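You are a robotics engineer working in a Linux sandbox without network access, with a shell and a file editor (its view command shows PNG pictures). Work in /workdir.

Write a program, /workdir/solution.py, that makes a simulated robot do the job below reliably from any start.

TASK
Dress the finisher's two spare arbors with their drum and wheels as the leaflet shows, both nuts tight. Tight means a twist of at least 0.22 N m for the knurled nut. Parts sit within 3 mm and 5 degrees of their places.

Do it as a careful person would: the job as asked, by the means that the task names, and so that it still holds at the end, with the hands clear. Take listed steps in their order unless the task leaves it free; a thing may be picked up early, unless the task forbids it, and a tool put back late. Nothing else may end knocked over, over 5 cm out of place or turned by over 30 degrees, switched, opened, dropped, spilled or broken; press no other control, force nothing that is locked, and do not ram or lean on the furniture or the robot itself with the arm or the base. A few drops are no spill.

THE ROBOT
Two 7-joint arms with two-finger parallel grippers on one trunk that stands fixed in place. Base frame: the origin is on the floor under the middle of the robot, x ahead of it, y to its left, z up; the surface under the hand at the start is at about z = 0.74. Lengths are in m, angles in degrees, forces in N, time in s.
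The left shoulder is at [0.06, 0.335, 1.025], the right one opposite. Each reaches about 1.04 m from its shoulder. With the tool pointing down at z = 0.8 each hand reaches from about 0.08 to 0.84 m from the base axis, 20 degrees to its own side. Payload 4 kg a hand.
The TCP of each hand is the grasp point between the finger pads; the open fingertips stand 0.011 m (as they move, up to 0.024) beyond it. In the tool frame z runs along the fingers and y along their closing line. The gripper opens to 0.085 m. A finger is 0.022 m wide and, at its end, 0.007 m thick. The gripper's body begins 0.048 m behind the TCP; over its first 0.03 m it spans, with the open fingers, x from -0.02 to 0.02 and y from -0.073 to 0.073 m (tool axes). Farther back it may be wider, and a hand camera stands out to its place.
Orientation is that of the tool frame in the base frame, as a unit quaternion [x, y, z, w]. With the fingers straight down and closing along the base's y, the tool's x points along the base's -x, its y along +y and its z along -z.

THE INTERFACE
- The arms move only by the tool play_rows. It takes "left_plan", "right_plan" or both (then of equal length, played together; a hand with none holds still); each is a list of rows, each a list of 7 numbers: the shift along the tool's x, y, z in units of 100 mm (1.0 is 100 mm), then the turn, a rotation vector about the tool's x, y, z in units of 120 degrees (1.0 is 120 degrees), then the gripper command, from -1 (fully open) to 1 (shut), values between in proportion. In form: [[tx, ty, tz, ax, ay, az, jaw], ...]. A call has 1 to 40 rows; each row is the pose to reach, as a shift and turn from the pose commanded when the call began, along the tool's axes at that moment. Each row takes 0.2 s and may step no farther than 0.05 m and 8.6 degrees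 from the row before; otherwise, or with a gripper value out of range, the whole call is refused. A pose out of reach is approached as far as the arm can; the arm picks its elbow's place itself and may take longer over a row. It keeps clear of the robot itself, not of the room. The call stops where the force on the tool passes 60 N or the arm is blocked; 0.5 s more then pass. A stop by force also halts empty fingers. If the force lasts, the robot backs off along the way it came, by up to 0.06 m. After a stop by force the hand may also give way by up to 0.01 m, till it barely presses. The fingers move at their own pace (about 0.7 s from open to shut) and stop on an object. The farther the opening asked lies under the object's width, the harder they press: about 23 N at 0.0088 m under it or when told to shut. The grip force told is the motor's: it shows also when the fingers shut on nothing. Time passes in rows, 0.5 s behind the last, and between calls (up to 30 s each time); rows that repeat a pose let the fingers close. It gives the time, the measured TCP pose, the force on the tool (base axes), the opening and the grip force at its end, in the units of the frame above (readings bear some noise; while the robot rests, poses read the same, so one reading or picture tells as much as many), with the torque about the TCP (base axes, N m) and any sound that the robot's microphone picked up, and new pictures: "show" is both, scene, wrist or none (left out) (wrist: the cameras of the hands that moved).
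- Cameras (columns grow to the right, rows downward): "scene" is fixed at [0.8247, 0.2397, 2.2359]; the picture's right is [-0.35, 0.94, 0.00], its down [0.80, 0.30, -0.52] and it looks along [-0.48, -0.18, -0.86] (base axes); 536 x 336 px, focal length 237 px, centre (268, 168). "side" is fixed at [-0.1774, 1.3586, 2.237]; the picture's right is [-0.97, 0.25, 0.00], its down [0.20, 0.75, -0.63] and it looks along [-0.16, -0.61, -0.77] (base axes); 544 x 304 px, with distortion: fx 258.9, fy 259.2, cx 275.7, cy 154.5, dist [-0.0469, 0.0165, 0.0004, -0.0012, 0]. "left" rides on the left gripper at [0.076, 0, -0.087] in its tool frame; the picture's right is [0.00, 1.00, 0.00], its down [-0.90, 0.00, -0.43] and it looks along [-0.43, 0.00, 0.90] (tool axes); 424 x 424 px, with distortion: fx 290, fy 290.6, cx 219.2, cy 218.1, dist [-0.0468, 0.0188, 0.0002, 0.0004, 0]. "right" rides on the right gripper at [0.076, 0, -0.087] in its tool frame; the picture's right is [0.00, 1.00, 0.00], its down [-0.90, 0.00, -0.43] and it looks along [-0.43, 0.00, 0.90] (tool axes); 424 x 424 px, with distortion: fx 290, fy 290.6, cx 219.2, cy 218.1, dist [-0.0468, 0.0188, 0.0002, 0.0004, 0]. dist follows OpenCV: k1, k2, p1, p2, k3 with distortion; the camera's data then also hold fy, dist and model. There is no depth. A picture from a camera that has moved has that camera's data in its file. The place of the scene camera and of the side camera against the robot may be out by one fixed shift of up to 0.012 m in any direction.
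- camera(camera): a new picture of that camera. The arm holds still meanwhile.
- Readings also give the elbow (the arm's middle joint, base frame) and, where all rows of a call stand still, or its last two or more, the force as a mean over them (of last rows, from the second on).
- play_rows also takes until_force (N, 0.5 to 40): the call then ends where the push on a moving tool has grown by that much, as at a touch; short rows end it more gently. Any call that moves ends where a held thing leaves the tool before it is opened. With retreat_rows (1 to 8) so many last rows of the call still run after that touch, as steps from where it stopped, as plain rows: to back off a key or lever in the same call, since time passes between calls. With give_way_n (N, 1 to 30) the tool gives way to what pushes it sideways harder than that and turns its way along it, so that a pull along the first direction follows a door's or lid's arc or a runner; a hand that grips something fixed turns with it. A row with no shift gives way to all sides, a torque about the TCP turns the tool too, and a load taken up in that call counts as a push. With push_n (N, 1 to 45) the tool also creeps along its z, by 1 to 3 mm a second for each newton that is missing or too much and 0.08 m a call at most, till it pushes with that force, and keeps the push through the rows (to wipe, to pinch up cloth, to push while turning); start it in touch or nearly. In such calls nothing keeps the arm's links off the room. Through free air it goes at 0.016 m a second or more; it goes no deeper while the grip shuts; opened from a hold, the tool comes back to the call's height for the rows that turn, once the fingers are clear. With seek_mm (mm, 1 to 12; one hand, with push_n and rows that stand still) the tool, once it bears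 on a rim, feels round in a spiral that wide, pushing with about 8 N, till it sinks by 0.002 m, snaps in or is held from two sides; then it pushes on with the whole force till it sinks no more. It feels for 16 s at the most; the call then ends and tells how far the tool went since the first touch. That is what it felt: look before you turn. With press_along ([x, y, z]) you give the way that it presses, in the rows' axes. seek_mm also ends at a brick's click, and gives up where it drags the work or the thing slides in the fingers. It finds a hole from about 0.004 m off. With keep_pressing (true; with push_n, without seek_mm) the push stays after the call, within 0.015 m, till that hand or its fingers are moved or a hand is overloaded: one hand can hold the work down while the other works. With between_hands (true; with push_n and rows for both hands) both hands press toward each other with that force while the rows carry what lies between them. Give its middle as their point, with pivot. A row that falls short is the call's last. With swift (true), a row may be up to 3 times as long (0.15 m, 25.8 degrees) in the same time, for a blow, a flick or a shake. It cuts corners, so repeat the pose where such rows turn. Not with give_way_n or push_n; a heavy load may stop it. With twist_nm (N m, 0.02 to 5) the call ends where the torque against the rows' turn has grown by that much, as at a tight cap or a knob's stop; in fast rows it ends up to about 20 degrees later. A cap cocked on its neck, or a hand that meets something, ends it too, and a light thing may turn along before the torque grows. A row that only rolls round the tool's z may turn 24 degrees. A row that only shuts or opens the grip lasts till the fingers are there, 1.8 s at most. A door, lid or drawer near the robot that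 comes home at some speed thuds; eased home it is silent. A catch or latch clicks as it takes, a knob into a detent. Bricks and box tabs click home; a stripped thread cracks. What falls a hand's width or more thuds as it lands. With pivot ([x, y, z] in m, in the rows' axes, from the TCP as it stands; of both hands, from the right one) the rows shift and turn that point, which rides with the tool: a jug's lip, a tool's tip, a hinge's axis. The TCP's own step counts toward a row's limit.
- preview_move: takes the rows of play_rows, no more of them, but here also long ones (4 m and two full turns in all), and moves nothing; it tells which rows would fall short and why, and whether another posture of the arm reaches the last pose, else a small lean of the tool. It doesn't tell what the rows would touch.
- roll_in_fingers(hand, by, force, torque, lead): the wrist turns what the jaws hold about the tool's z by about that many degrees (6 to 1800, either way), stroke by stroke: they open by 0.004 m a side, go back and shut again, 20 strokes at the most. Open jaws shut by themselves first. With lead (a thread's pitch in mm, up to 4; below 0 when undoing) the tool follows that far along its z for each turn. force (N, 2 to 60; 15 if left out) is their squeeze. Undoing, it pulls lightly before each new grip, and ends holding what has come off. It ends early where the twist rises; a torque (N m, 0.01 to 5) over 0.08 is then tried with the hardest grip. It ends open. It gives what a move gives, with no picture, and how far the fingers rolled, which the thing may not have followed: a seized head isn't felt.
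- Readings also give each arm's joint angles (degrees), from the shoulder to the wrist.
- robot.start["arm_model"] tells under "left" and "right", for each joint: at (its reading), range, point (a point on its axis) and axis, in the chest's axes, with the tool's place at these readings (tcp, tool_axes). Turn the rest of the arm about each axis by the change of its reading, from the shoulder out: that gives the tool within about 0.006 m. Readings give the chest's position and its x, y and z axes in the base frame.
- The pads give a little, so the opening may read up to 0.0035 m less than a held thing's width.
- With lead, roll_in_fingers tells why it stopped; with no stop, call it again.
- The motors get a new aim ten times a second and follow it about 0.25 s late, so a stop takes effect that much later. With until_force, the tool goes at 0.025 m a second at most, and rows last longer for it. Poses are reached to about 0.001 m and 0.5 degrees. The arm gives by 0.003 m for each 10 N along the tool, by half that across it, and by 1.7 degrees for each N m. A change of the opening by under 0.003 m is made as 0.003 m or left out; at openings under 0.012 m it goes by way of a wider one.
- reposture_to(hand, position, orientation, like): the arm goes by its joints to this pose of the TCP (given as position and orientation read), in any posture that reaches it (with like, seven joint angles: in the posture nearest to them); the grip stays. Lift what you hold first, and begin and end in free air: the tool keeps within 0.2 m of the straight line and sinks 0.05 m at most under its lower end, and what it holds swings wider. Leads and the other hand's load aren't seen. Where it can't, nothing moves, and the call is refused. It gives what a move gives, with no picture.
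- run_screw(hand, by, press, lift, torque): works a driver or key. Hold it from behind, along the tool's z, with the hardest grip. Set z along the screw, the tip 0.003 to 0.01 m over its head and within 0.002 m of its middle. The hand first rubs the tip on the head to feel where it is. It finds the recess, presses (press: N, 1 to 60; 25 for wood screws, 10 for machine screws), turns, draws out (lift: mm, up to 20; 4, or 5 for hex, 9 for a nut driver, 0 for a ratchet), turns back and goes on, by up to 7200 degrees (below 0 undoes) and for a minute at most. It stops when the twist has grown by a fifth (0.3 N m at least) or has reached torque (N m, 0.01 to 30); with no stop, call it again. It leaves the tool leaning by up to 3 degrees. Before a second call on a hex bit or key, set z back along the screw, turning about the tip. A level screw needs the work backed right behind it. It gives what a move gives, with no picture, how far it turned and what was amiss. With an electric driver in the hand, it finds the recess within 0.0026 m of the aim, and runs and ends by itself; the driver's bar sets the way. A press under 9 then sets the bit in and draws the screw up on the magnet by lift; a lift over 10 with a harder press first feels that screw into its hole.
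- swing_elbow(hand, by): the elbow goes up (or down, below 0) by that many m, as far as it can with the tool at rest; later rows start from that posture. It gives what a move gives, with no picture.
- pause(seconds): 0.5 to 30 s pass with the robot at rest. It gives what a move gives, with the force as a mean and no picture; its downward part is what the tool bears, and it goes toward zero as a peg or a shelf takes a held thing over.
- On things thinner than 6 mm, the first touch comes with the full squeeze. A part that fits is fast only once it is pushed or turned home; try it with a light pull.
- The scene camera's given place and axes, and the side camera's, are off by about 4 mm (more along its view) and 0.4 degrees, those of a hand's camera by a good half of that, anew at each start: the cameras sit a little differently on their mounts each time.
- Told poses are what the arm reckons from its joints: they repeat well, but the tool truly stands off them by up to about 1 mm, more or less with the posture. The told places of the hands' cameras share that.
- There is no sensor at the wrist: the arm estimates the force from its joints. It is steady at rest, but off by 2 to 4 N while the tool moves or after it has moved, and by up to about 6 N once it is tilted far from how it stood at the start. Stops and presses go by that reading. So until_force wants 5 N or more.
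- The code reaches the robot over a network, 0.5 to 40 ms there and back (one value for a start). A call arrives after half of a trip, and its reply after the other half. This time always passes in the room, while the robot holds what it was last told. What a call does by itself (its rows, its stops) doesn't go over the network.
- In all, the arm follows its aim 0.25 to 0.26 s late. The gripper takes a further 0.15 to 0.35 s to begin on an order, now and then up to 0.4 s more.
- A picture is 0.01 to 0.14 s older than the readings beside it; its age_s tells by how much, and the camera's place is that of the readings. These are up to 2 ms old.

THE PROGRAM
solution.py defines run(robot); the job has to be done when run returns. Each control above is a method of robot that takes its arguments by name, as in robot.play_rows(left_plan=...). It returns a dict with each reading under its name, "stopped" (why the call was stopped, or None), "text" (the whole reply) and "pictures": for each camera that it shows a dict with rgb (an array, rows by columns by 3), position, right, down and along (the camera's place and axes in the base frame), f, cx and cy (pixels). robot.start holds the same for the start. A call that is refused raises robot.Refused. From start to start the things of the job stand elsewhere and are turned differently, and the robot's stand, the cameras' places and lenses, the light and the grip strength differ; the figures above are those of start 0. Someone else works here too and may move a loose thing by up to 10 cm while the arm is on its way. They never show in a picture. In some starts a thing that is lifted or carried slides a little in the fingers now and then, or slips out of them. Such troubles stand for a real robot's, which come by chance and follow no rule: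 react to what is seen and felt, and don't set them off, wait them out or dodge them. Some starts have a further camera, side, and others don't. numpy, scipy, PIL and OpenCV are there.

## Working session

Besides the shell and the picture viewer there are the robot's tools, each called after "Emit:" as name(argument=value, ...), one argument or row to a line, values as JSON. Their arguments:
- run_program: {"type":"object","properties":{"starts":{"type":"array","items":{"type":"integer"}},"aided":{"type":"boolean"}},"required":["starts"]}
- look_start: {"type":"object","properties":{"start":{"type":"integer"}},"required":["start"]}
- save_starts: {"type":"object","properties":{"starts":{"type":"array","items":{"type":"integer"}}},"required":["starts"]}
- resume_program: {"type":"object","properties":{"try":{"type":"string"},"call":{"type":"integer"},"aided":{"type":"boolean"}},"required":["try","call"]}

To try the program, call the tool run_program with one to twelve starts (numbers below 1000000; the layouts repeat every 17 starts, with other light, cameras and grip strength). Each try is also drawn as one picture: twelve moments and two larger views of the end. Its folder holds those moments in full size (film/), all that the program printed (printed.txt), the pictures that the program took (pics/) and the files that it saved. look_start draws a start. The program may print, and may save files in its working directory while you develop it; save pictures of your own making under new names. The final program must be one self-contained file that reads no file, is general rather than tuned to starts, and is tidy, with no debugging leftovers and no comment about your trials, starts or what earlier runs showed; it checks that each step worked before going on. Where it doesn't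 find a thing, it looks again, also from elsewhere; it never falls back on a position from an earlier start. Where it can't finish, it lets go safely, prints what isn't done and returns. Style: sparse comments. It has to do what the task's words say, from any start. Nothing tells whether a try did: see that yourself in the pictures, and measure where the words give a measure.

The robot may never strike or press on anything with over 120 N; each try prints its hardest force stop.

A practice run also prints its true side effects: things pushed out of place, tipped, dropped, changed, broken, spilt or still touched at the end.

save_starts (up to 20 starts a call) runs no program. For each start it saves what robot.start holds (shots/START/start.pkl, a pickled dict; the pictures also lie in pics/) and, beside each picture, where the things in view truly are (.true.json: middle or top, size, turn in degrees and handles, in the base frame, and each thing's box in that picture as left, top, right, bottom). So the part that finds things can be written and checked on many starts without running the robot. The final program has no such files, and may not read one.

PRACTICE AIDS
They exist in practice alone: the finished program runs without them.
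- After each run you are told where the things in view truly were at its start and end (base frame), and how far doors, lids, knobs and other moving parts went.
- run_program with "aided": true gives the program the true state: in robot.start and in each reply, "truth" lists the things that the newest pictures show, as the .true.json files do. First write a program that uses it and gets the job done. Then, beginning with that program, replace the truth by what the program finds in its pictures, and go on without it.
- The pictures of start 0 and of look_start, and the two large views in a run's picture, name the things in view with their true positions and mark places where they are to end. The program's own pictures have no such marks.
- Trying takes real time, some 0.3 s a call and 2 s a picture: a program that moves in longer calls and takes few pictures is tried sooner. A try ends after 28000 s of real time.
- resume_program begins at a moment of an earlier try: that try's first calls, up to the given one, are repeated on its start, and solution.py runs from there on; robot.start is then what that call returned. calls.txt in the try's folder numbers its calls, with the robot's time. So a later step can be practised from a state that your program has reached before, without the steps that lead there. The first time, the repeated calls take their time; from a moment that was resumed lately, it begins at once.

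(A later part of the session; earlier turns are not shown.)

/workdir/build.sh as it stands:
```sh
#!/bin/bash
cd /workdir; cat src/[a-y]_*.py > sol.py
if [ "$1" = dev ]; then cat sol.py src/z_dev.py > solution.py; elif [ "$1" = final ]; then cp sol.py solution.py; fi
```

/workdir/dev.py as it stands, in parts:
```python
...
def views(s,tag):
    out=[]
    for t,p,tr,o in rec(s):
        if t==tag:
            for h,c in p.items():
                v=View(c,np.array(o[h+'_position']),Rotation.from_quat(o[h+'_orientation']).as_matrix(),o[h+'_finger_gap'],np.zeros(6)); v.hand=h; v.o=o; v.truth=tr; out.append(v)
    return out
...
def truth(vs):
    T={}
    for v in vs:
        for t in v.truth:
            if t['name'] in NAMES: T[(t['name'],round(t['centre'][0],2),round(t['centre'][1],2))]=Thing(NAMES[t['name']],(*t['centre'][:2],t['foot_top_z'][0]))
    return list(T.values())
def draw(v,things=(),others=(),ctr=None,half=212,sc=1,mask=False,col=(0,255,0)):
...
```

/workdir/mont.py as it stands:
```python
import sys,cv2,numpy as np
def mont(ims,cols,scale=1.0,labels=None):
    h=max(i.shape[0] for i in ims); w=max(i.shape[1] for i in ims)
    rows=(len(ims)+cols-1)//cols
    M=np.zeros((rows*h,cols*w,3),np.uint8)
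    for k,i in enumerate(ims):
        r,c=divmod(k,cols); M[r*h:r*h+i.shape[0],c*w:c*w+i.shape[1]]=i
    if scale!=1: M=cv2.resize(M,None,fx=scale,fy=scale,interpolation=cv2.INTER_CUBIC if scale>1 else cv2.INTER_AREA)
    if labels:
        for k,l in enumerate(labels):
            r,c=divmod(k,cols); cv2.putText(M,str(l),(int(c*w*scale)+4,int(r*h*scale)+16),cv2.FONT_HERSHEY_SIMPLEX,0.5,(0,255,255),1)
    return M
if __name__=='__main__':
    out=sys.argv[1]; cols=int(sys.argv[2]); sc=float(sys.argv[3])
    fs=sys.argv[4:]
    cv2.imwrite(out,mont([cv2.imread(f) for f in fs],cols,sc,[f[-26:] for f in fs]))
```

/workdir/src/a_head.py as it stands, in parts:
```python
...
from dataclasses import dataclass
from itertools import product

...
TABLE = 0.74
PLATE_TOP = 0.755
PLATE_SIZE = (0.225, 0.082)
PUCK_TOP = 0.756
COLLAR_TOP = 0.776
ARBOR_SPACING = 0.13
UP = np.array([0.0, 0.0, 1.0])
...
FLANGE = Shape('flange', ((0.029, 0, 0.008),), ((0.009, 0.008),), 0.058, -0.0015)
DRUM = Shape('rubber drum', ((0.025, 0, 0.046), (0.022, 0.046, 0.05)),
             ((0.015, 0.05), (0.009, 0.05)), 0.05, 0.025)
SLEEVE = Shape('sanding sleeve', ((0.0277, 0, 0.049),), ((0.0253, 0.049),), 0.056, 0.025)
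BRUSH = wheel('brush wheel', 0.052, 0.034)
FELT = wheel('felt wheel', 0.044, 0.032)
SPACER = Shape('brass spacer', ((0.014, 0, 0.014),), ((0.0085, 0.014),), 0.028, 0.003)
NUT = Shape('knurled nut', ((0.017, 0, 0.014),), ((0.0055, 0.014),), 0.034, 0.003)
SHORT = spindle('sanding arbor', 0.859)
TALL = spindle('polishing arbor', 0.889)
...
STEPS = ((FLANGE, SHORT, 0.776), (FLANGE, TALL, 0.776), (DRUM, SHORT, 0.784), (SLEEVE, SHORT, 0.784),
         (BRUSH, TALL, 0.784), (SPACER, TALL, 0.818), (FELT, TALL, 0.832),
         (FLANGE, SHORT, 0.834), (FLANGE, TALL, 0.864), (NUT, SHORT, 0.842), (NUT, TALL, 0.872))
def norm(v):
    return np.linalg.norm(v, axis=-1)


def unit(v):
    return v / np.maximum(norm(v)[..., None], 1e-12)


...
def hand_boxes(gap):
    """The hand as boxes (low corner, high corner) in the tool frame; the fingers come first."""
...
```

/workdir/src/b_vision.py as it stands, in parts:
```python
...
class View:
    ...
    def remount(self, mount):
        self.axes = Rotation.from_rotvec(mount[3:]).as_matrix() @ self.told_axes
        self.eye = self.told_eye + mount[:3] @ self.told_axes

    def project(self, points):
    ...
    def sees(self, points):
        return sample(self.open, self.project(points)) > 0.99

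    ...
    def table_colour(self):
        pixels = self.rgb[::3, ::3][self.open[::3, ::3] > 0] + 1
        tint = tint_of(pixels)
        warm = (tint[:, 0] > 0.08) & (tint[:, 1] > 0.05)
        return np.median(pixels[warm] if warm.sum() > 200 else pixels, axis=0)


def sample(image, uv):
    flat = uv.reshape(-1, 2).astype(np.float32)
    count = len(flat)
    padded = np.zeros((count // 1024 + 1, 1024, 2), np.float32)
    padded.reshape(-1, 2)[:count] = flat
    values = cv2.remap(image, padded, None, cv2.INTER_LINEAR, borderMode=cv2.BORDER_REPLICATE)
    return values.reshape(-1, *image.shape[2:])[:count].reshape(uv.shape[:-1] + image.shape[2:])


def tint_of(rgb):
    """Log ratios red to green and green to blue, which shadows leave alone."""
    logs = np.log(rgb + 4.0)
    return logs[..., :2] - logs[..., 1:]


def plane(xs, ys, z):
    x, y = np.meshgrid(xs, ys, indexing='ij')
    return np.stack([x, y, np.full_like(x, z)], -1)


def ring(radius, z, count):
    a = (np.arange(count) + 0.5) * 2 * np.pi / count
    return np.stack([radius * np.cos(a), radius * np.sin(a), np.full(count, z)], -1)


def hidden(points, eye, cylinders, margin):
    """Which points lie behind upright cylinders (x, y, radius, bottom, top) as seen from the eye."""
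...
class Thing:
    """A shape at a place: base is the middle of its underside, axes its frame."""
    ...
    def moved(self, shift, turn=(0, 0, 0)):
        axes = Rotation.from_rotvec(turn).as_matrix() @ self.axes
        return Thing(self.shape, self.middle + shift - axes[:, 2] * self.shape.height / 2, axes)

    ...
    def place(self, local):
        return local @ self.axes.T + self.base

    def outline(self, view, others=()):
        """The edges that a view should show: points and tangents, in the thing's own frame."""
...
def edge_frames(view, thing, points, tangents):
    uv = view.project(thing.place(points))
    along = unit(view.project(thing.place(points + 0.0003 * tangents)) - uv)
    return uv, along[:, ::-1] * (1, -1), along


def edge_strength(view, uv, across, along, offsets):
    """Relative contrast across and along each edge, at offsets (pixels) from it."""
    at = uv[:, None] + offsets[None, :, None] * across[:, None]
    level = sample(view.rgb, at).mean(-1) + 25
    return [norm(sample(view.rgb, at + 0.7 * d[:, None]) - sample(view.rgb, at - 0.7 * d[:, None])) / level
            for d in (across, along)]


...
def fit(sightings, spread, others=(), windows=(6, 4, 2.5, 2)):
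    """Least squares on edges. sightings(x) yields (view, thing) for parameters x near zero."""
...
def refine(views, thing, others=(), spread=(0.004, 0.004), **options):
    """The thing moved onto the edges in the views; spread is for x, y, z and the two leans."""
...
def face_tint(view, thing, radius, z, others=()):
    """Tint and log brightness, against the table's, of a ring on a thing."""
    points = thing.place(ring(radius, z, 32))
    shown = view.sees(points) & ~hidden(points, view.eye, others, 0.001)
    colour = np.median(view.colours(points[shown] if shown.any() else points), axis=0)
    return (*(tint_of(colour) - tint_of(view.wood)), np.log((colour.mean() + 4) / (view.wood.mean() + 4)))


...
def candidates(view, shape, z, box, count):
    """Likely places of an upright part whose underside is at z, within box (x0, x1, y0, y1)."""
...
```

View /workdir/v/a.png

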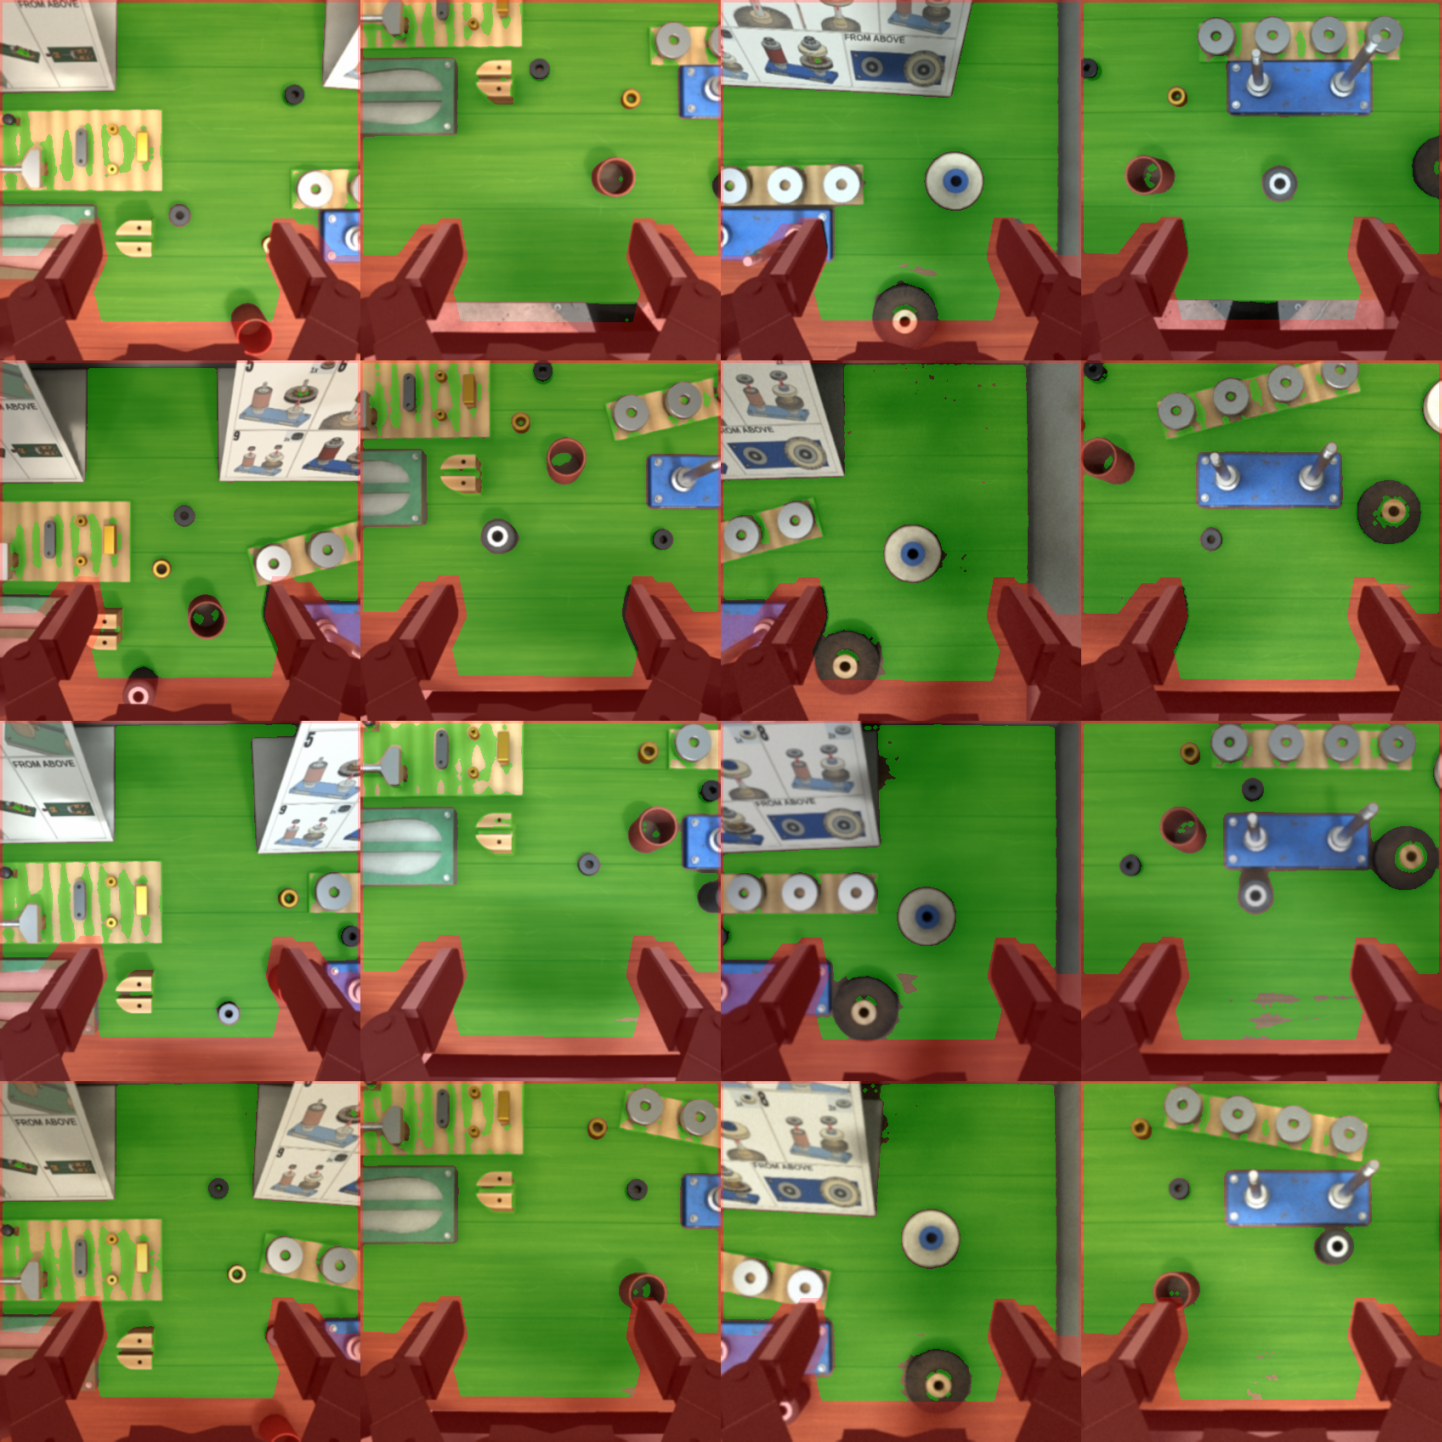

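```bash
cd /workdir && python3 - <<'EOF'
s=open('src/b_vision.py').read()
s=s.replace('''        return np.median(pixels[warm] if warm.sum() > 200 else pixels, axis=0)
''','''        return np.median(pixels[warm] if warm.sum() > 200 else pixels, axis=0)

    @cached_property
    def surfaces(self):
        """Masks of bare table, of grey or white things and of blue ones."""
        rgb = cv2.GaussianBlur(self.rgb, (0, 0), 1.2)
        red, green = np.moveaxis(tint_of(rgb) - tint_of(self.wood), -1, 0)
        alike = (np.abs(red - green * 0.8) < 0.075) & (np.abs(red + green) < 0.28) & (self.open > 0)
        light = np.log(rgb.mean(-1) + 4)
        usual = cv2.GaussianBlur(light * alike, (0, 0), 30) / (cv2.GaussianBlur(alike * 1.0, (0, 0), 30) + 1e-6)
        bare = ndimage.binary_opening(alike & (light < usual + 0.25), iterations=3)
        return np.dstack([bare, red + green < -0.35, (red < -0.5) & (green < -0.55)]).astype(np.float32)
''')
open('src/b_vision.py','w').write(s)
s=open('src/a_head.py').read()
s=s.replace("from itertools","from functools import cached_property\nfrom itertools")
open('src/a_head.py','w').write(s)
EOF
cat > src/c_bench.py <<'EOF'
# ---------------------------------------------------------------- the bench

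def looks_like(view, thing, others=()):
    shape = thing.shape
    red, green, light = face_tint(view, thing, (shape.solids[-1][0] + shape.circles[0][0]) / 2,
                                  shape.height, others)
    if shape is FELT:
        return red < -0.42 and green < -0.48
    if shape is BRUSH:
        return red > -0.27 and light > face_tint(view, thing, 0.035, 0.023, others)[2] + 0.3
    if shape is SLEEVE:
        return red > 0.08
    if shape is SPACER:
        return green > -0.15 and red < 0.1 and (green > 0.2 or light > 0.35)
    grey = -0.5 < red < -0.1 and -0.56 < green < -0.13
    if shape is DRUM:
        return grey and face_tint(view, thing, 0.012, 0.05, others)[2] > light + 0.1
    return grey and (shape is NUT or light > -0.4)


def overlap(a, b):
    return norm(a.middle[:2] - b.middle[:2]) < 0.85 * (a.shape.radius + b.shape.radius)


def surface_at(views, points):
    """Per view: whether the points are in sight, and the three surface masks there."""
    seen = np.array([view.sees(points) for view in views])
    masks = np.array([sample(view.surfaces, view.project(points)) > 0.5 for view in views])
    return seen, np.moveaxis(masks, -1, 0) & seen


class Bench:
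    """What is known of the bench: the plate, its arbors, the parts and whatever else is in the way."""
    CELL = 0.005
    XS, YS = np.arange(0.15, 1.15, CELL), np.arange(-0.9, 0.8, CELL)

    def __init__(self):
        self.views = []
        self.plate = None
        self.arbors = {}
        self.loose = []
        self.fitted = []
        self.clutter = np.zeros((0, 3))
        self.bare = self.paper = np.zeros((len(self.XS), len(self.YS)), bool)

    def things(self, but=None):
        return [t for t in (*self.arbors.values(), *self.fitted, *self.loose) if t is not but]

    def cylinders(self, but=None):
        return [c for thing in self.things(but) for c in thing.cylinders()]

    def cell(self, xy):
        return tuple(int(np.abs(axis - value).argmin()) for axis, value in zip((self.XS, self.YS), xy))

    def on_plate(self, points, margin=0.0):
        middle, lengthwise = self.plate
        offset = points[..., :2] - middle
        return ((np.abs(offset @ lengthwise) < PLATE_SIZE[0] / 2 + margin)
                & (np.abs(offset @ (lengthwise[::-1] * (1, -1))) < PLATE_SIZE[1] / 2 + margin))

    def find_arbors(self):
        xs, ys = np.arange(0.2, 1.0, 0.002), np.arange(-0.7, 0.6, 0.002)
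        seen, (_, _, blue) = surface_at(self.views, plane(xs, ys, PLATE_TOP))
        blue = ndimage.binary_fill_holes(ndimage.binary_closing(blue.sum(0) > 0.4 * seen.sum(0), iterations=3))
        labels, count = ndimage.label(ndimage.binary_opening(blue, iterations=3))
        options = []
        for label in range(1, count + 1):
            i, j = np.nonzero(labels == label)
            middle, size, angle = cv2.minAreaRect(np.stack([xs[i], ys[j]], 1).astype(np.float32))
            if abs(max(size) - PLATE_SIZE[0]) > 0.04 or abs(min(size) - PLATE_SIZE[1]) > 0.03:
                continue
            angle = np.radians(angle + (90 if size[1] > size[0] else 0))
            for side in (-1, 1):
                half = side * ARBOR_SPACING / 2 * np.array([np.cos(angle), np.sin(angle)])
                options.append([refine(self.views, Thing(shape, (*(middle + sign * half), TABLE)))
                                for shape, sign in ((SHORT, 1), (TALL, -1))])
        if not options:
            return False
        self.set_arbors(*max(options, key=lambda pair: pair[0].score + pair[1].score))
        return True

    def set_arbors(self, short, tall):
        self.arbors = {SHORT: short, TALL: tall}
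        self.plate = (short.xy + tall.xy) / 2, unit(short.xy - tall.xy)

    def map_surfaces(self):
        seen, (bare, grey, _) = surface_at(self.views, plane(self.XS, self.YS, TABLE))
        self.bare = bare.any(0)
        grey = ndimage.binary_closing(grey.any(0) & ~self.bare, iterations=2)
        grey &= ~self.on_plate(plane(self.XS, self.YS, TABLE), 0.03) & (self.XS > 0.35)[:, None]
        self.paper = ndimage.binary_opening(grey, np.ones((15, 15)))
        self.paper = ndimage.binary_dilation(self.paper, iterations=8, mask=grey)
        self.unseen = ~seen.any(0)

    def map_clutter(self):
        """Points on all that is not bare table nor a known thing; leaflets and walls rise steeply."""
        grid = plane(self.XS, self.YS, TABLE)
        standing = ~self.bare & ~self.unseen & ~self.on_plate(grid, 0.01) & (self.XS > 0.3)[:, None]
        cylinders = self.cylinders()
        flanges = [t for t in self.loose if t.shape is FLANGE]
        for flange in flanges:
            standing &= norm(grid[..., :2] - flange.xy) > 0.062
        for thing in self.things():
            standing &= norm(grid[..., :2] - thing.xy) > thing.shape.radius + 0.008
        points = grid[standing]
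        blank = np.array([hidden(points, view.eye, cylinders, 0.006) | ~view.sees(points) for view in self.views])
        standing[standing] = ~blank.all(0)
        points = grid[ndimage.binary_opening(standing, np.ones((3, 3)))]
        layers = []
        for height in (0.008, 0.02, 0.035, 0.05):
            points = points[~surface_at(self.views, points + (height - 0.006) * UP)[1][0].any(0)]
            layers.append(points + height * UP)
        depth = np.cumsum(np.cumsum(self.paper, 0) > 0, 0) * self.CELL
        for share in (0.25, 0.5, 0.75, 1.0):
            layers.append((grid + np.minimum(1.6 * depth, 0.3)[..., None] * share * UP)[depth > 0][::3])
        for flange in flanges:
            layers += [ring(r, TABLE + 0.008, 40) + (*flange.xy, 0) for r in (0.035, 0.045, 0.055)]
        layers.append(grid[self.on_plate(grid, 0.002)] + (PLATE_TOP + 0.003 - TABLE) * UP)
        self.clutter = np.vstack(layers)

    def search(self, views, shape, z, box=None, known=()):
        """Upright parts of this shape with the underside at z, best first."""
        others = [c for thing in known for c in thing.cylinders()]
        found = []
        for view in views:
            x, y = view.eye[:2] + view.axes[2, :2] * (view.eye[2] - z) / max(-view.axes[2, 2], 0.5)
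            half = 0.8 * (view.eye[2] - z)
            for guess in candidates(view, shape, z, box or (x - half, x + half, y - half, y + half), 8):
                if self.paper[self.cell(guess.xy)] or any(overlap(guess, t) for t in (*known, *found)
                                                         if t in known or norm(t.xy - guess.xy) < 0.008):
                    continue
                if looks_like(view, guess, others):
                    found.append(self.confirm(views, guess, others))
        best = []
        for thing in sorted(found, key=lambda t: -t.score):
            if thing.score > 0.36 and not any(overlap(thing, t) for t in best):
                best.append(thing)
        return best

    @staticmethod
    def confirm(views, guess, others):
        """The guess as fitted in each view that shows it, averaged."""
        shares = np.array([guess.outline(view, others)[2] for view in views])
        fits = [refine([view], guess, others, windows=(5, 3, 2))
                for view, share in zip(views, shares) if share > max(0.9 * shares.max(), 0.5)]
        if not fits:
            return Thing(guess.shape, guess.base)
        scores = np.array([max(t.score, 0.01) for t in fits])
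        return Thing(guess.shape, np.average([t.base for t in fits], 0, scores ** 2),
                     score=(scores.max() + scores.mean()) / 2)

    def find_parts(self, wanted):
        """Look through the overview pictures for the wanted parts; returns those still missing."""
        self.loose = []
        missing = []
        for shape in (BRUSH, FELT, SLEEVE, DRUM, FLANGE, NUT, SPACER):
            count = wanted.count(shape)
            if count:
                found = self.search(self.views, shape, PUCK_TOP if shape is FLANGE else TABLE,
                                    known=self.things())
                self.loose += found[:count]
                self.ranked = getattr(self, 'ranked', {}); self.ranked[shape] = found
                missing += [shape] * (count - len(found))
        return missing

    def obstacles(self, but=None, extra=()):
        layers = [self.clutter]
        for x, y, radius, bottom, top in self.cylinders(but) + [c for t in extra for c in t.cylinders()]:
            for z in np.linspace(top, bottom, int((top - bottom) / 0.012) + 2):
                layers.append(ring(radius, z, int(8 + radius * 1300)) + (x, y, 0))
            layers += [ring(r, top, 24) + (x, y, 0) for r in np.arange(0.004, radius, 0.012)]
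        return np.vstack(layers)


def clearance(points, position, attitude, gap):
    """Least distance of the hand from the points, on its way in along its z; below 0 if it cuts them."""
    local = (points - position) @ attitude
    boxes = hand_boxes(gap)
    boxes[:, 0, 2] = -0.5
    outside = np.maximum(boxes[:, None, 0] - local, local - boxes[:, None, 1])
    return (norm(np.maximum(outside, 0)) + np.minimum(outside.max(-1), 0)).min(initial=1.0)


EOF
./build.sh; cat > t3.py <<'EOF'
from dev import *
ims=[]
for s in range(17,26):
    vs=views(s,'survey'); T=truth(vs); t0=time.time()
    b=Bench(); b.views=vs; ok=b.find_arbors(); t1=time.time(); b.map_surfaces(); miss=b.find_parts([x[0] for x in STEPS]); t2=time.time(); b.map_clutter()
    print(s,ok,[(a.xy,round(a.score,2)) for a in b.arbors.values()],'miss',miss,'t %.1f %.1f %.1f'%(t1-t0,t2-t1,time.time()-t2),len(b.clutter))
    print('   ',' '.join(sh.name.split()[0][:5]+':'+','.join('%.2f%s'%(r.score,'' if min(norm(t.xy-r.xy) for t in T if t.shape is sh)<0.008 else '(X %.2f %.2f)'%tuple(r.xy)) for r in f[:6]) for sh,f in b.ranked.items()))
    P=b.obstacles(); P=P[np.argsort(P[:,2])]
    im=np.zeros((len(b.XS),len(b.YS),3),np.uint8); im[b.bare]=(30,60,30)
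    i=((P[:,0]-b.XS[0])/b.CELL+.5).astype(int).clip(0,len(b.XS)-1); j=((P[:,1]-b.YS[0])/b.CELL+.5).astype(int).clip(0,len(b.YS)-1)
    im[i,j]=cv2.applyColorMap((np.clip((P[:,2]-TABLE)/0.1,0,1)*255).astype(np.uint8)[:,None],cv2.COLORMAP_JET)[:,0]
    ims.append(im[::-1,::-1][:, 30:-20])
cv2.imwrite('v/a.png',cv2.resize(mont(ims,3),None,fx=1.8,fy=1.8,interpolation=cv2.INTER_NEAREST))
EOF
python3 t3.py
```

```text
17 True [(array([ 0.6079, -0.036 ]), np.float32(0.66)), (array([ 0.6079, -0.168 ]), np.float32(0.67))] miss [] t 0.7 3.9 0.1 42207
    brush:0.88 felt:0.94 sandi:0.73 rubbe:0.71 flang:0.89,0.87,0.84,0.84 knurl:0.76,0.72 brass:0.88
18 True [(array([0.5571, 0.0673]), np.float32(0.57)), (array([ 0.5564, -0.0657]), np.float32(0.64))] miss [] t 0.6 3.3 0.1 52681
    brush:0.83 felt:0.93 sandi:0.73 rubbe:0.74 flang:0.84,0.81,0.80,0.80 knurl:0.77,0.73 brass:0.91
19 True [(array([ 0.6066, -0.1326]), np.float32(0.58)), (array([ 0.6064, -0.2643]), np.float32(0.55))] miss [] t 0.6 3.5 0.1 48067
    brush:0.90 felt:0.94 sandi:0.78 rubbe:0.73 flang:0.91,0.87,0.82,0.80 knurl:0.84,0.79 brass:0.89
20 True [(array([0.5554, 0.0638]), np.float32(0.54)), (array([ 0.5549, -0.0683]), np.float32(0.64))] miss [] t 0.6 3.4 0.2 53629
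    brush:0.83 felt:0.91 sandi:0.74 rubbe:0.75 flang:0.87,0.84,0.84,0.80 knurl:0.79,0.76 brass:0.80
21 True [(array([0.5551, 0.013 ]), np.float32(0.54)), (array([ 0.5549, -0.1193]), np.float32(0.64))] miss [] t 0.6 4.2 0.2 52625
    brush:0.82 felt:0.94 sandi:0.72 rubbe:0.71 flang:0.83,0.83,0.79,0.70 knurl:0.73,0.63 brass:0.90
22 True [(array([ 0.5593, -0.0837]), np.float32(0.62)), (array([ 0.5593, -0.2153]), np.float32(0.55))] miss [] t 0.6 3.5 0.2 52016
    brush:0.82 felt:0.92 sandi:0.75 rubbe:0.49 flang:0.86,0.84,0.84,0.79 knurl:0.75,0.70 brass:0.85
23 True [(array([ 0.5544, -0.0317]), np.float32(0.62)), (array([ 0.5545, -0.1641]), np.float32(0.58))] miss [] t 0.7 3.9 0.2 49320
    brush:0.77,0.38(X 0.46 -0.03) felt:0.91 sandi:0.72 rubbe:0.64 flang:0.85,0.83,0.82,0.82 knurl:0.81,0.69 brass:0.87
24 True [(array([ 0.5564, -0.0325]), np.float32(0.53)), (array([ 0.557 , -0.1636]), np.float32(0.5))] miss [] t 0.6 3.7 0.1 49683
    brush:0.83 felt:0.92 sandi:0.68 rubbe:0.67 flang:0.83,0.83,0.82,0.81 knurl:0.76,0.76 brass:0.88
25 True [(array([ 0.606 , -0.0838]), np.float32(0.68)), (array([ 0.6059, -0.2152]), np.float32(0.65))] miss [] t 0.6 3.7 0.1 44848
    brush:0.80 felt:0.93 sandi:0.73 rubbe:0.76 flang:0.91,0.86,0.86,0.82 knurl:0.80,0.80 brass:0.85
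```

View /workdir/v/a.png

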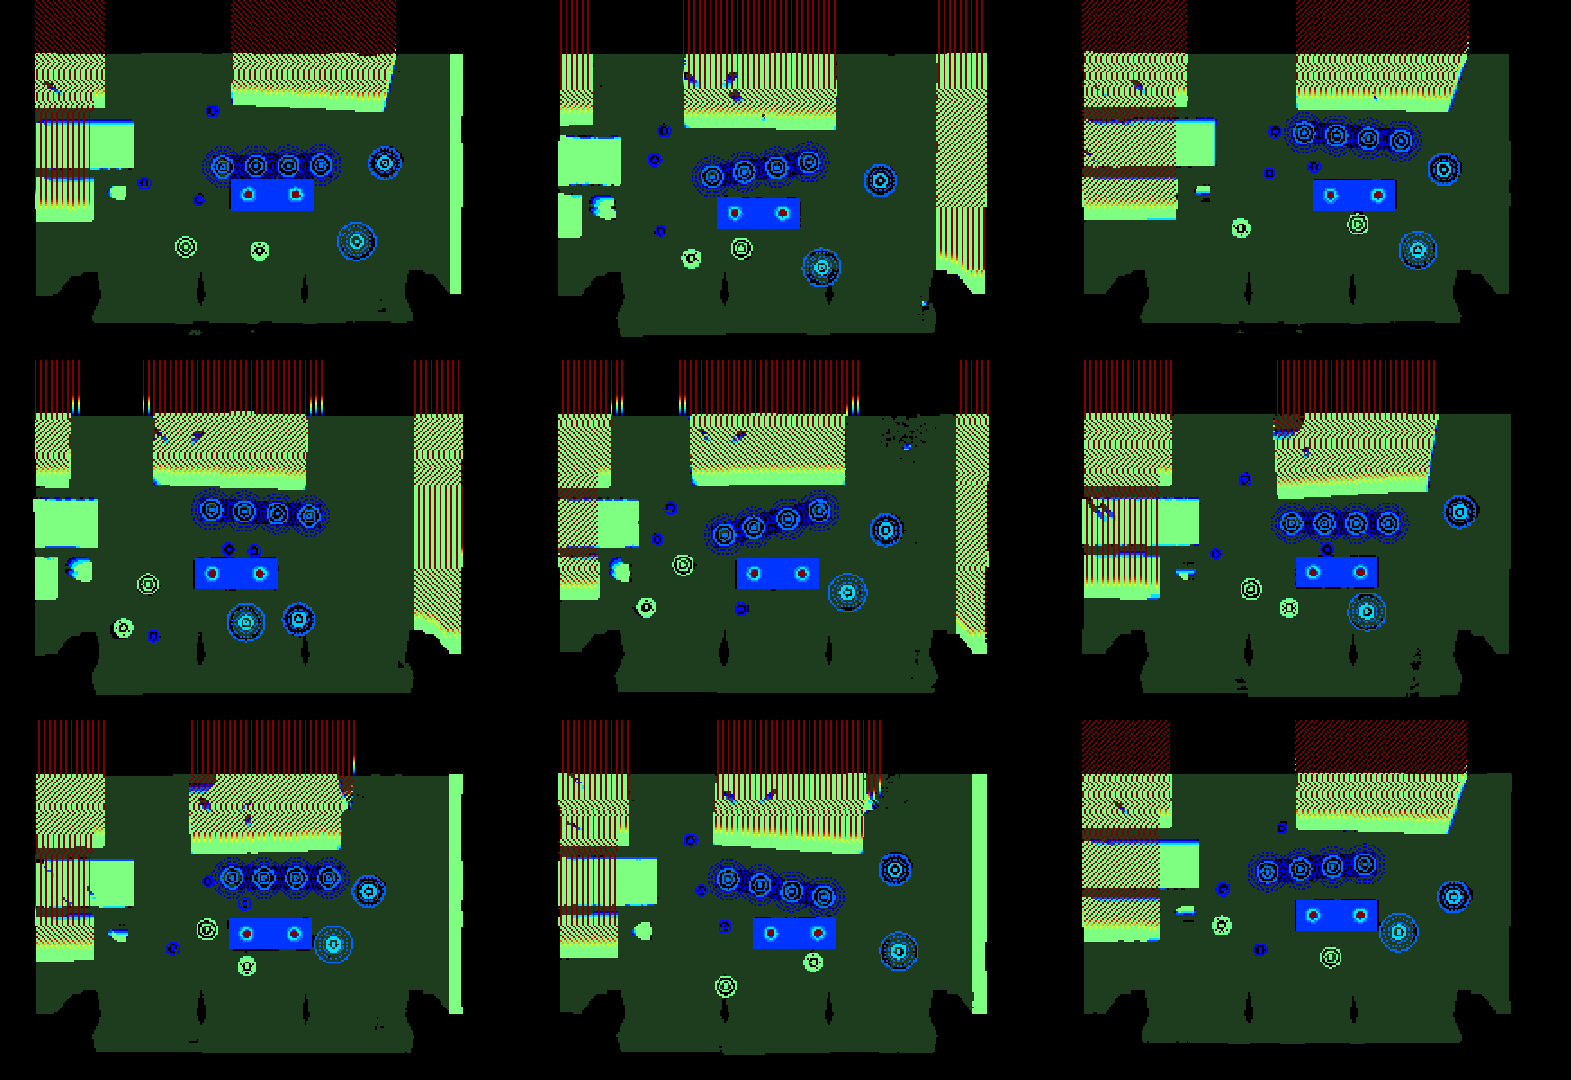

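```bash
cd /workdir && sed -i 's/red + green < -0.35, (red/(red + green < -0.35) \& (red > -0.48), (red/' src/b_vision.py && ./build.sh && cat > t4.py <<'EOF'
from dev import *
def calib(groups):
    def sightings(x):
        for k,(arbor,vs) in enumerate(groups):
            for v in vs:
                v.remount(x[:6]); yield v, arbor.moved((*x[6+2*k:8+2*k],0))
    x=fit(sightings,[0.002,0.002,0.003,0.005,0.005,0.005]+[0.004]*2*len(groups),windows=(10,6,4,2.5,2,2))
    list(sightings(x))
    return x,[a.moved((*x[6+2*k:8+2*k],0)) for k,(a,_) in enumerate(groups)]
if __name__=='__main__':
  ims=[]
  for s in range(17,26):
    vs=views(s,'survey'); b=Bench(); b.views=vs; b.find_arbors()
    av=views(s,'arbor'); t0=time.time()
    groups=[(b.arbors[TALL],av[:4]),(b.arbors[SHORT],av[4:])]
    x,A=calib(groups)
    print(s,x[:6]*1000,A[0].xy,A[1].xy,'%.2f'%(norm(A[0].xy-A[1].xy)*1000),'%.1fs'%(time.time()-t0))
    print('    ',' '.join('%.1f,%.1f(%.2f)'%(*((r.xy-a.xy)*1000),r.score) for a,(_,g) in zip(A,groups) for r in [refine([v],a,windows=(2,2)) for v in g]))
    if s in(17,23):
        for a,(_,g) in zip(A,groups):
            for v in g[:3]: ims.append(draw(v,[a],ctr=a.base+(0,0,0.075),half=65,sc=2.4))
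  cv2.imwrite('v/a.png',mont(ims,6))
EOF
python3 t4.py
```

```text
17 [-1.977   2.2589 -1.752   1.3238  0.2986 -0.8917] [ 0.6053 -0.1662] [ 0.6052 -0.0341] 132.07 0.1s
     -0.0,0.0(0.66) 0.0,-0.1(0.61) 0.0,0.0(0.68) -0.1,0.0(0.65) 0.0,-0.1(0.65) 0.1,0.0(0.69) -0.1,-0.0(0.69) -0.0,-0.0(0.71)
18 [ 0.214   1.4698 -2.0854 -1.1438  0.9399  0.475 ] [ 0.5552 -0.0659] [0.5552 0.0662] 132.03 0.1s
     0.1,-0.0(0.64) -0.1,-0.0(0.58) 0.1,-0.2(0.64) 0.2,0.3(0.70) -0.0,-0.1(0.68) 0.2,-0.1(0.63) 0.0,0.1(0.65) -0.1,0.0(0.68)
19 [-0.2459  0.6154 -1.1681  0.6327  0.315  -0.0465] [ 0.6063 -0.2649] [ 0.606  -0.1326] 132.28 0.1s
     0.0,0.0(0.68) -0.1,0.0(0.60) 0.2,-0.1(0.60) 0.0,-0.0(0.72) 0.0,0.0(0.66) -0.1,0.0(0.69) 0.0,-0.1(0.69) -0.1,0.0(0.71)
20 [-1.1235 -1.3395 -3.6574 -0.9689  0.8984 -0.1725] [ 0.5558 -0.0669] [0.5559 0.0652] 132.17 0.1s
     -0.1,0.1(0.63) 0.0,-0.1(0.60) -0.1,-0.1(0.63) -0.1,0.2(0.71) 0.1,0.0(0.71) 0.0,0.1(0.66) 0.1,0.0(0.69) -0.2,-0.0(0.71)
21 [-2.5202 -0.4034 -1.0022  0.0878  1.6388 -0.589 ] [ 0.555  -0.1163] [0.555  0.0155] 131.82 0.2s
     -0.0,0.0(0.63) -0.2,-0.1(0.61) 0.3,-0.1(0.65) 0.1,0.1(0.71) -0.0,0.1(0.69) 0.2,-0.1(0.65) 0.0,-0.1(0.70) -0.2,0.1(0.68)
22 [ 0.7572  4.0467 -5.9705 -1.0832  0.9613  0.9102] [ 0.5555 -0.2155] [ 0.5555 -0.0837] 131.88 0.2s
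     -0.0,0.1(0.66) 0.0,-0.2(0.61) 0.2,-0.1(0.63) -0.1,0.0(0.72) 0.1,-0.0(0.69) 0.1,0.1(0.66) -0.1,-0.1(0.67) -0.2,0.0(0.68)
23 [ 0.6349  0.5897 -0.1449 -0.624  -1.6939 -0.4749] [ 0.5548 -0.1654] [ 0.5545 -0.0335] 131.95 0.2s
     -0.2,0.1(0.59) 0.1,-0.0(0.56) -0.1,-0.1(0.60) 0.1,0.1(0.68) 0.1,0.1(0.63) -0.1,0.1(0.61) 0.1,0.0(0.61) -0.1,0.0(0.64)
24 [ 0.6413  2.0664 -0.4391  0.674  -2.5804 -0.8707] [ 0.5552 -0.1666] [ 0.5555 -0.0347] 131.87 0.1s
     0.2,-0.0(0.58) -0.2,-0.1(0.55) -0.1,0.1(0.58) 0.2,-0.3(0.68) 0.1,-0.1(0.64) 0.1,-0.2(0.61) -0.0,-0.1(0.64) -0.2,0.2(0.65)
25 [ 1.0473  2.6973 -2.3908 -0.5106 -0.2681  0.4435] [ 0.6044 -0.2165] [ 0.6045 -0.0847] 131.79 0.2s
     -0.0,0.1(0.64) -0.1,-0.1(0.62) -0.0,-0.0(0.66) 0.1,0.0(0.68) 0.0,-0.3(0.62) 0.1,-0.2(0.67) -0.1,0.0(0.68) 0.1,0.1(0.69)
```

View /workdir/v/a.png

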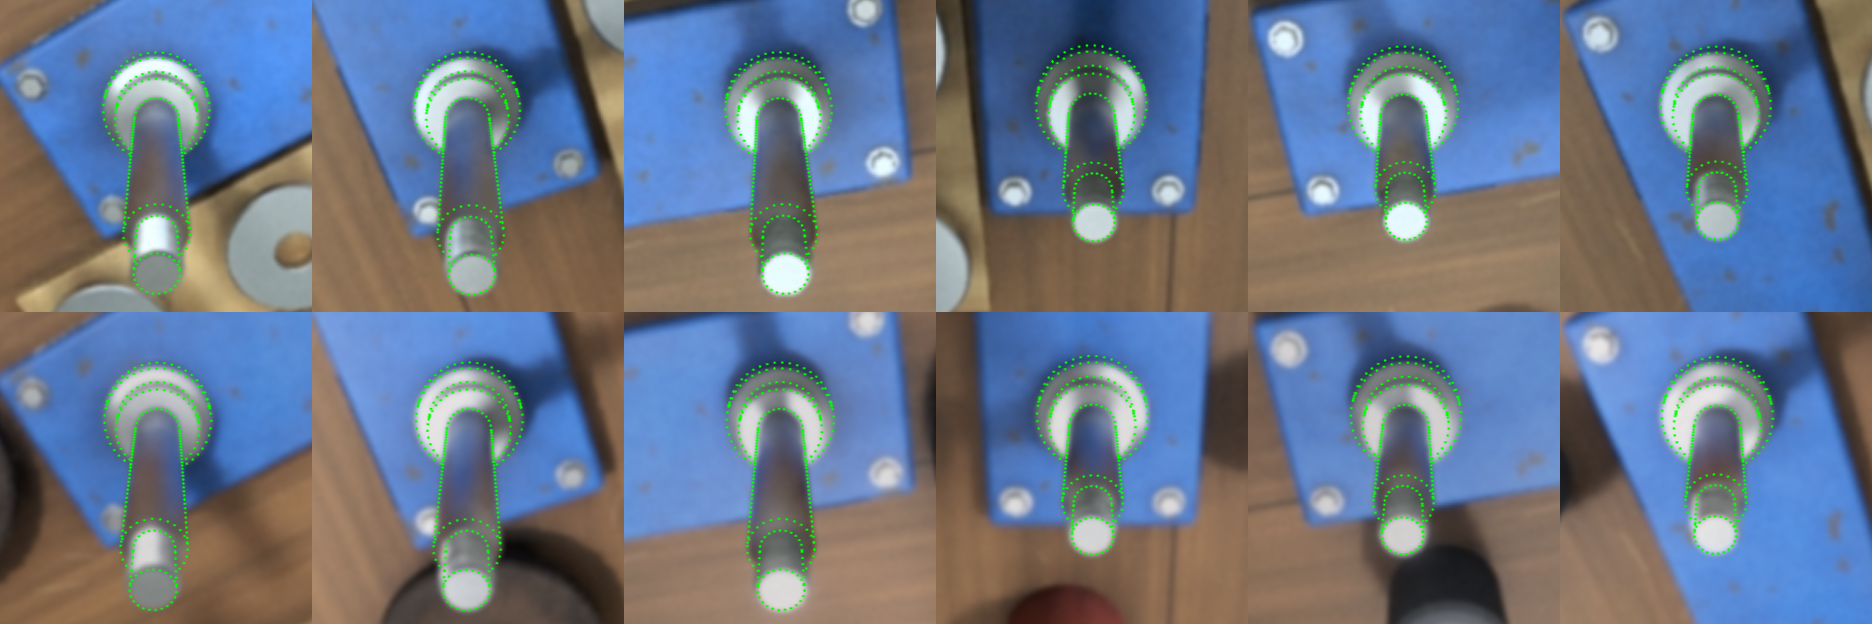

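```bash
cd /workdir && sed -i 's/^ARBOR_SPACING = 0.13$/ARBOR_SPACING = 0.132/' src/a_head.py && ./build.sh && cat > t5.py <<'EOF'
from dev import *
from t4 import calib
data=[]
for s in range(17,26):
    vs=views(s,'survey'); b=Bench(); b.views=vs; b.find_arbors(); av=views(s,'arbor')
    groups=[(b.arbors[TALL],av[:4]),(b.arbors[SHORT],av[4:])]
    x,A=calib(groups); data.append((x[:6],A,av))
# per circle: free radius and height, given calibration
def prof(r,z,which,rad):
    out=[]
    for x,A,av in data:
        for k in which:
            for v in av[4*k:4*k+4]:
                a=A[k]; P=ring(r,z-TABLE,48); T=np.cross(UP,P)/r
                ok=~hidden(P,v.eye-a.base,[(0,0,*c) for c in a.shape.solids],-0.0004)
                uv,ac,al=edge_frames(v,a,P[ok],T[ok]); off=np.arange(-rad,rad+.1,0.125)
                S,_=edge_strength(v,uv,ac,al,off); bi=S.argmax(1); good=(bi>0)&(bi<len(off)-1)&(S.max(1)>0.12)
                Jr=((v.project(a.place(P[ok]*(1+0.001/r,1+0.001/r,1)))-uv)*ac).sum(1); Jz=((v.project(a.place(P[ok]+(0,0,0.001)))-uv)*ac).sum(1)
                out+=list(np.stack([Jr,Jz,off[bi]],1)[good])
    out=np.array(out); w=np.ones(len(out))
    for _ in range(10):
        c=np.linalg.lstsq(out[:,:2]*w[:,None],out[:,2]*w,rcond=None)[0]; e=out[:,2]-out[:,:2]@c; w=1/np.sqrt(1+(e/0.4)**2)
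    print('r %.4f z %.4f -> r %.4f z %.4f  n %d mad %.2f'%(r,z,r+c[0]/1000,z+c[1]/1000,len(out),np.median(abs(e))))
prof(0.005,0.889,[0],2);prof(0.005,0.859,[1],2);prof(0.02,0.765,[0,1],1.5);prof(0.02,0.755,[0,1],1.5);prof(0.015,0.776,[0,1],1.5);prof(0.008,0.776,[0,1],2)
prof(0.008,0.870,[0],2);prof(0.005,0.870,[0],2);prof(0.008,0.84,[1],2);prof(0.005,0.84,[1],2)
print(np.mean([d[0] for d in data],0)*1000,np.std([d[0] for d in data],0)*1000)
ims=[draw(data[i][2][k],[],ctr=data[i][1][k//4].base+(0,0,0.085),half=56,sc=4) for i,k in((0,0),(0,3),(2,1),(8,2))]
cv2.imwrite('v/a.png',mont(ims,4))
EOF
python3 t5.py
```

```text
r 0.0050 z 0.8890 -> r 0.0052 z 0.8891  n 1615 mad 0.34
r 0.0050 z 0.8590 -> r 0.0052 z 0.8589  n 1697 mad 0.26
r 0.0200 z 0.7650 -> r 0.0200 z 0.7644  n 2656 mad 0.22
r 0.0200 z 0.7550 -> r 0.0198 z 0.7622  n 831 mad 0.23
r 0.0150 z 0.7760 -> r 0.0153 z 0.7759  n 1948 mad 0.23
r 0.0080 z 0.7760 -> r 0.0077 z 0.7754  n 1909 mad 0.23
r 0.0080 z 0.8700 -> r 0.0080 z 0.8681  n 644 mad 0.44
r 0.0050 z 0.8700 -> r 0.0056 z 0.8704  n 545 mad 0.41
r 0.0080 z 0.8400 -> r 0.0079 z 0.8377  n 696 mad 0.32
r 0.0050 z 0.8400 -> r 0.0059 z 0.8404  n 571 mad 0.32
[-0.2925  1.3138 -2.0782 -0.093   0.0327 -0.152 ] [1.2173 1.5586 1.7257 0.826  1.305  0.61  ]
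```

View /workdir/v/a.png

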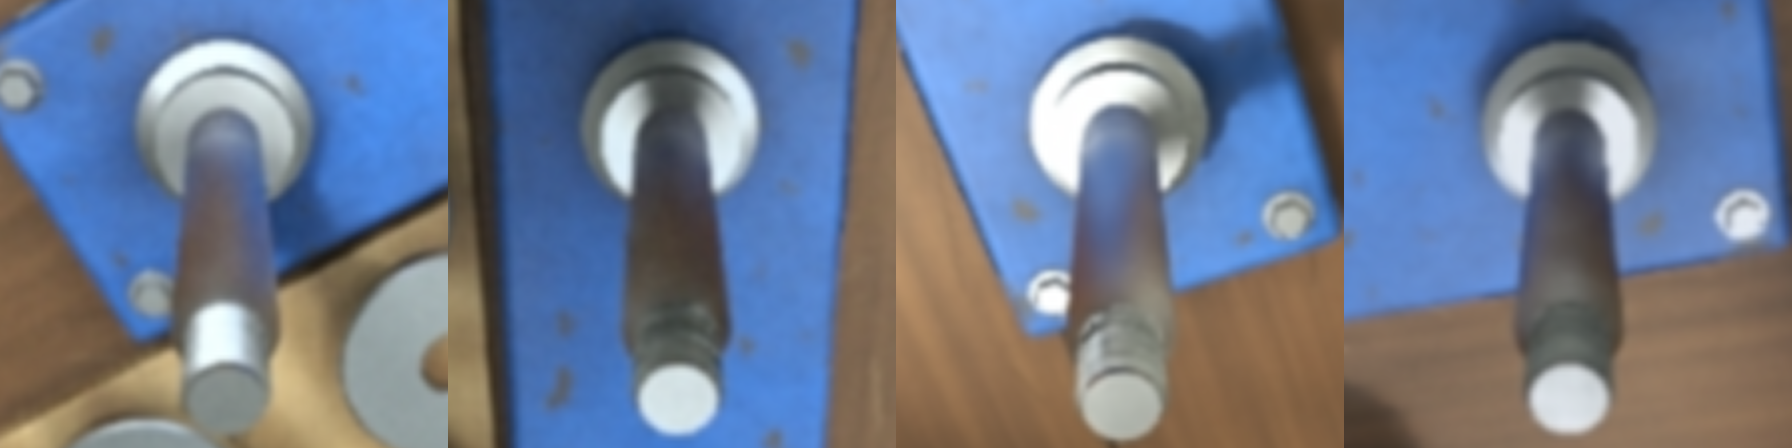

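```bash
cd /workdir && cat > t6.py <<'EOF'
from dev import *
from t4 import calib
R=[]
for s in range(17,26):
    vs=views(s,'survey'); b=Bench(); b.views=vs; b.find_arbors(); av=views(s,'arbor')
    groups=[(b.arbors[TALL],av[:4]),(b.arbors[SHORT],av[4:])]
    x0,A=calib(groups)
    T=[t for t in truth(vs) if t.shape in(FLANGE,SPACER,NUT,DRUM,FELT,BRUSH)]
    b.set_arbors(A[1],A[0]); b.loose=T
    pairs=[(k,v) for k,t in enumerate(T) for v in av if t.outline(v,b.cylinders(t))[2]>0.97]
    def sightings(x):
        for v in av: v.remount(x0[:6]+x[:6])
        for k,v in pairs: yield v,T[k].moved((*x[10+2*k:12+2*k],0))
        for k,(a,g) in enumerate(zip(A,(av[:4],av[4:]))):
            for v in g: yield v,a.moved((*x[6+2*k:8+2*k],x[-1]))
    x=fit(sightings,[0.002,0.002,0.003,0.005,0.005,0.005]+[0.002]*(4+2*len(T))+[0.004],windows=(4,3,2.5,2,2))
    m=x0[:6]+x[:6]; R.append([*m,x[-1]]); print(s,len(pairs),m*1000,'dz %.2f'%(x[-1]*1000),x[6:10]*1000)
print(np.mean(R,0)*1000,np.std(R,0)*1000)
EOF
python3 t6.py
```

```text
17 25 [-2.203   3.9875 -3.2087 -2.7011 -0.6005 -1.4231] dz 2.08 [-0.0128  0.0495 -0.0415  0.0383]
18 16 [ 0.1776  2.2739 -2.9587 -2.8101  0.5769  1.352 ] dz 1.05 [-0.      0.02   -0.0129  0.0021]
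19 12 [-0.6485 -0.0725 -0.8234  2.2461 -1.9353  3.1164] dz -0.87 [0.0096 0.0041 0.0138 0.0151]
20 20 [-1.3434 -1.7163 -4.4737  1.7251 -0.2208  0.3224] dz 0.33 [ 0.0191 -0.0022  0.0089  0.0009]
21 14 [-2.797   0.175  -1.9506  0.3346  0.2047  0.6217] dz 1.50 [0.0311 0.0076 0.007  0.0109]
22 26 [ 0.9791  4.1989 -5.9699 -1.5904  2.0257 -0.42  ] dz -0.06 [ 0.0049 -0.0102 -0.0037  0.0057]
23 22 [ 0.7623 -0.1249  0.1501  1.7003 -0.7661 -2.1147] dz -0.61 [-0.0012  0.0131 -0.0058 -0.0158]
24 17 [ 0.7996  2.0862  0.5589  0.0889 -1.21   -6.5125] dz -0.10 [ 0.0053 -0.0099 -0.0003 -0.0176]
25 13 [ 1.1065  3.6316 -2.9315 -2.2988  0.0522  0.0668] dz 1.29 [-0.0096  0.0123 -0.006  -0.0204]
[-0.3519  1.6044 -2.4008 -0.3673 -0.2081 -0.5545  0.5142] [1.3833 2.002  2.0066 1.9098 1.0696 2.5463 0.9565]
```

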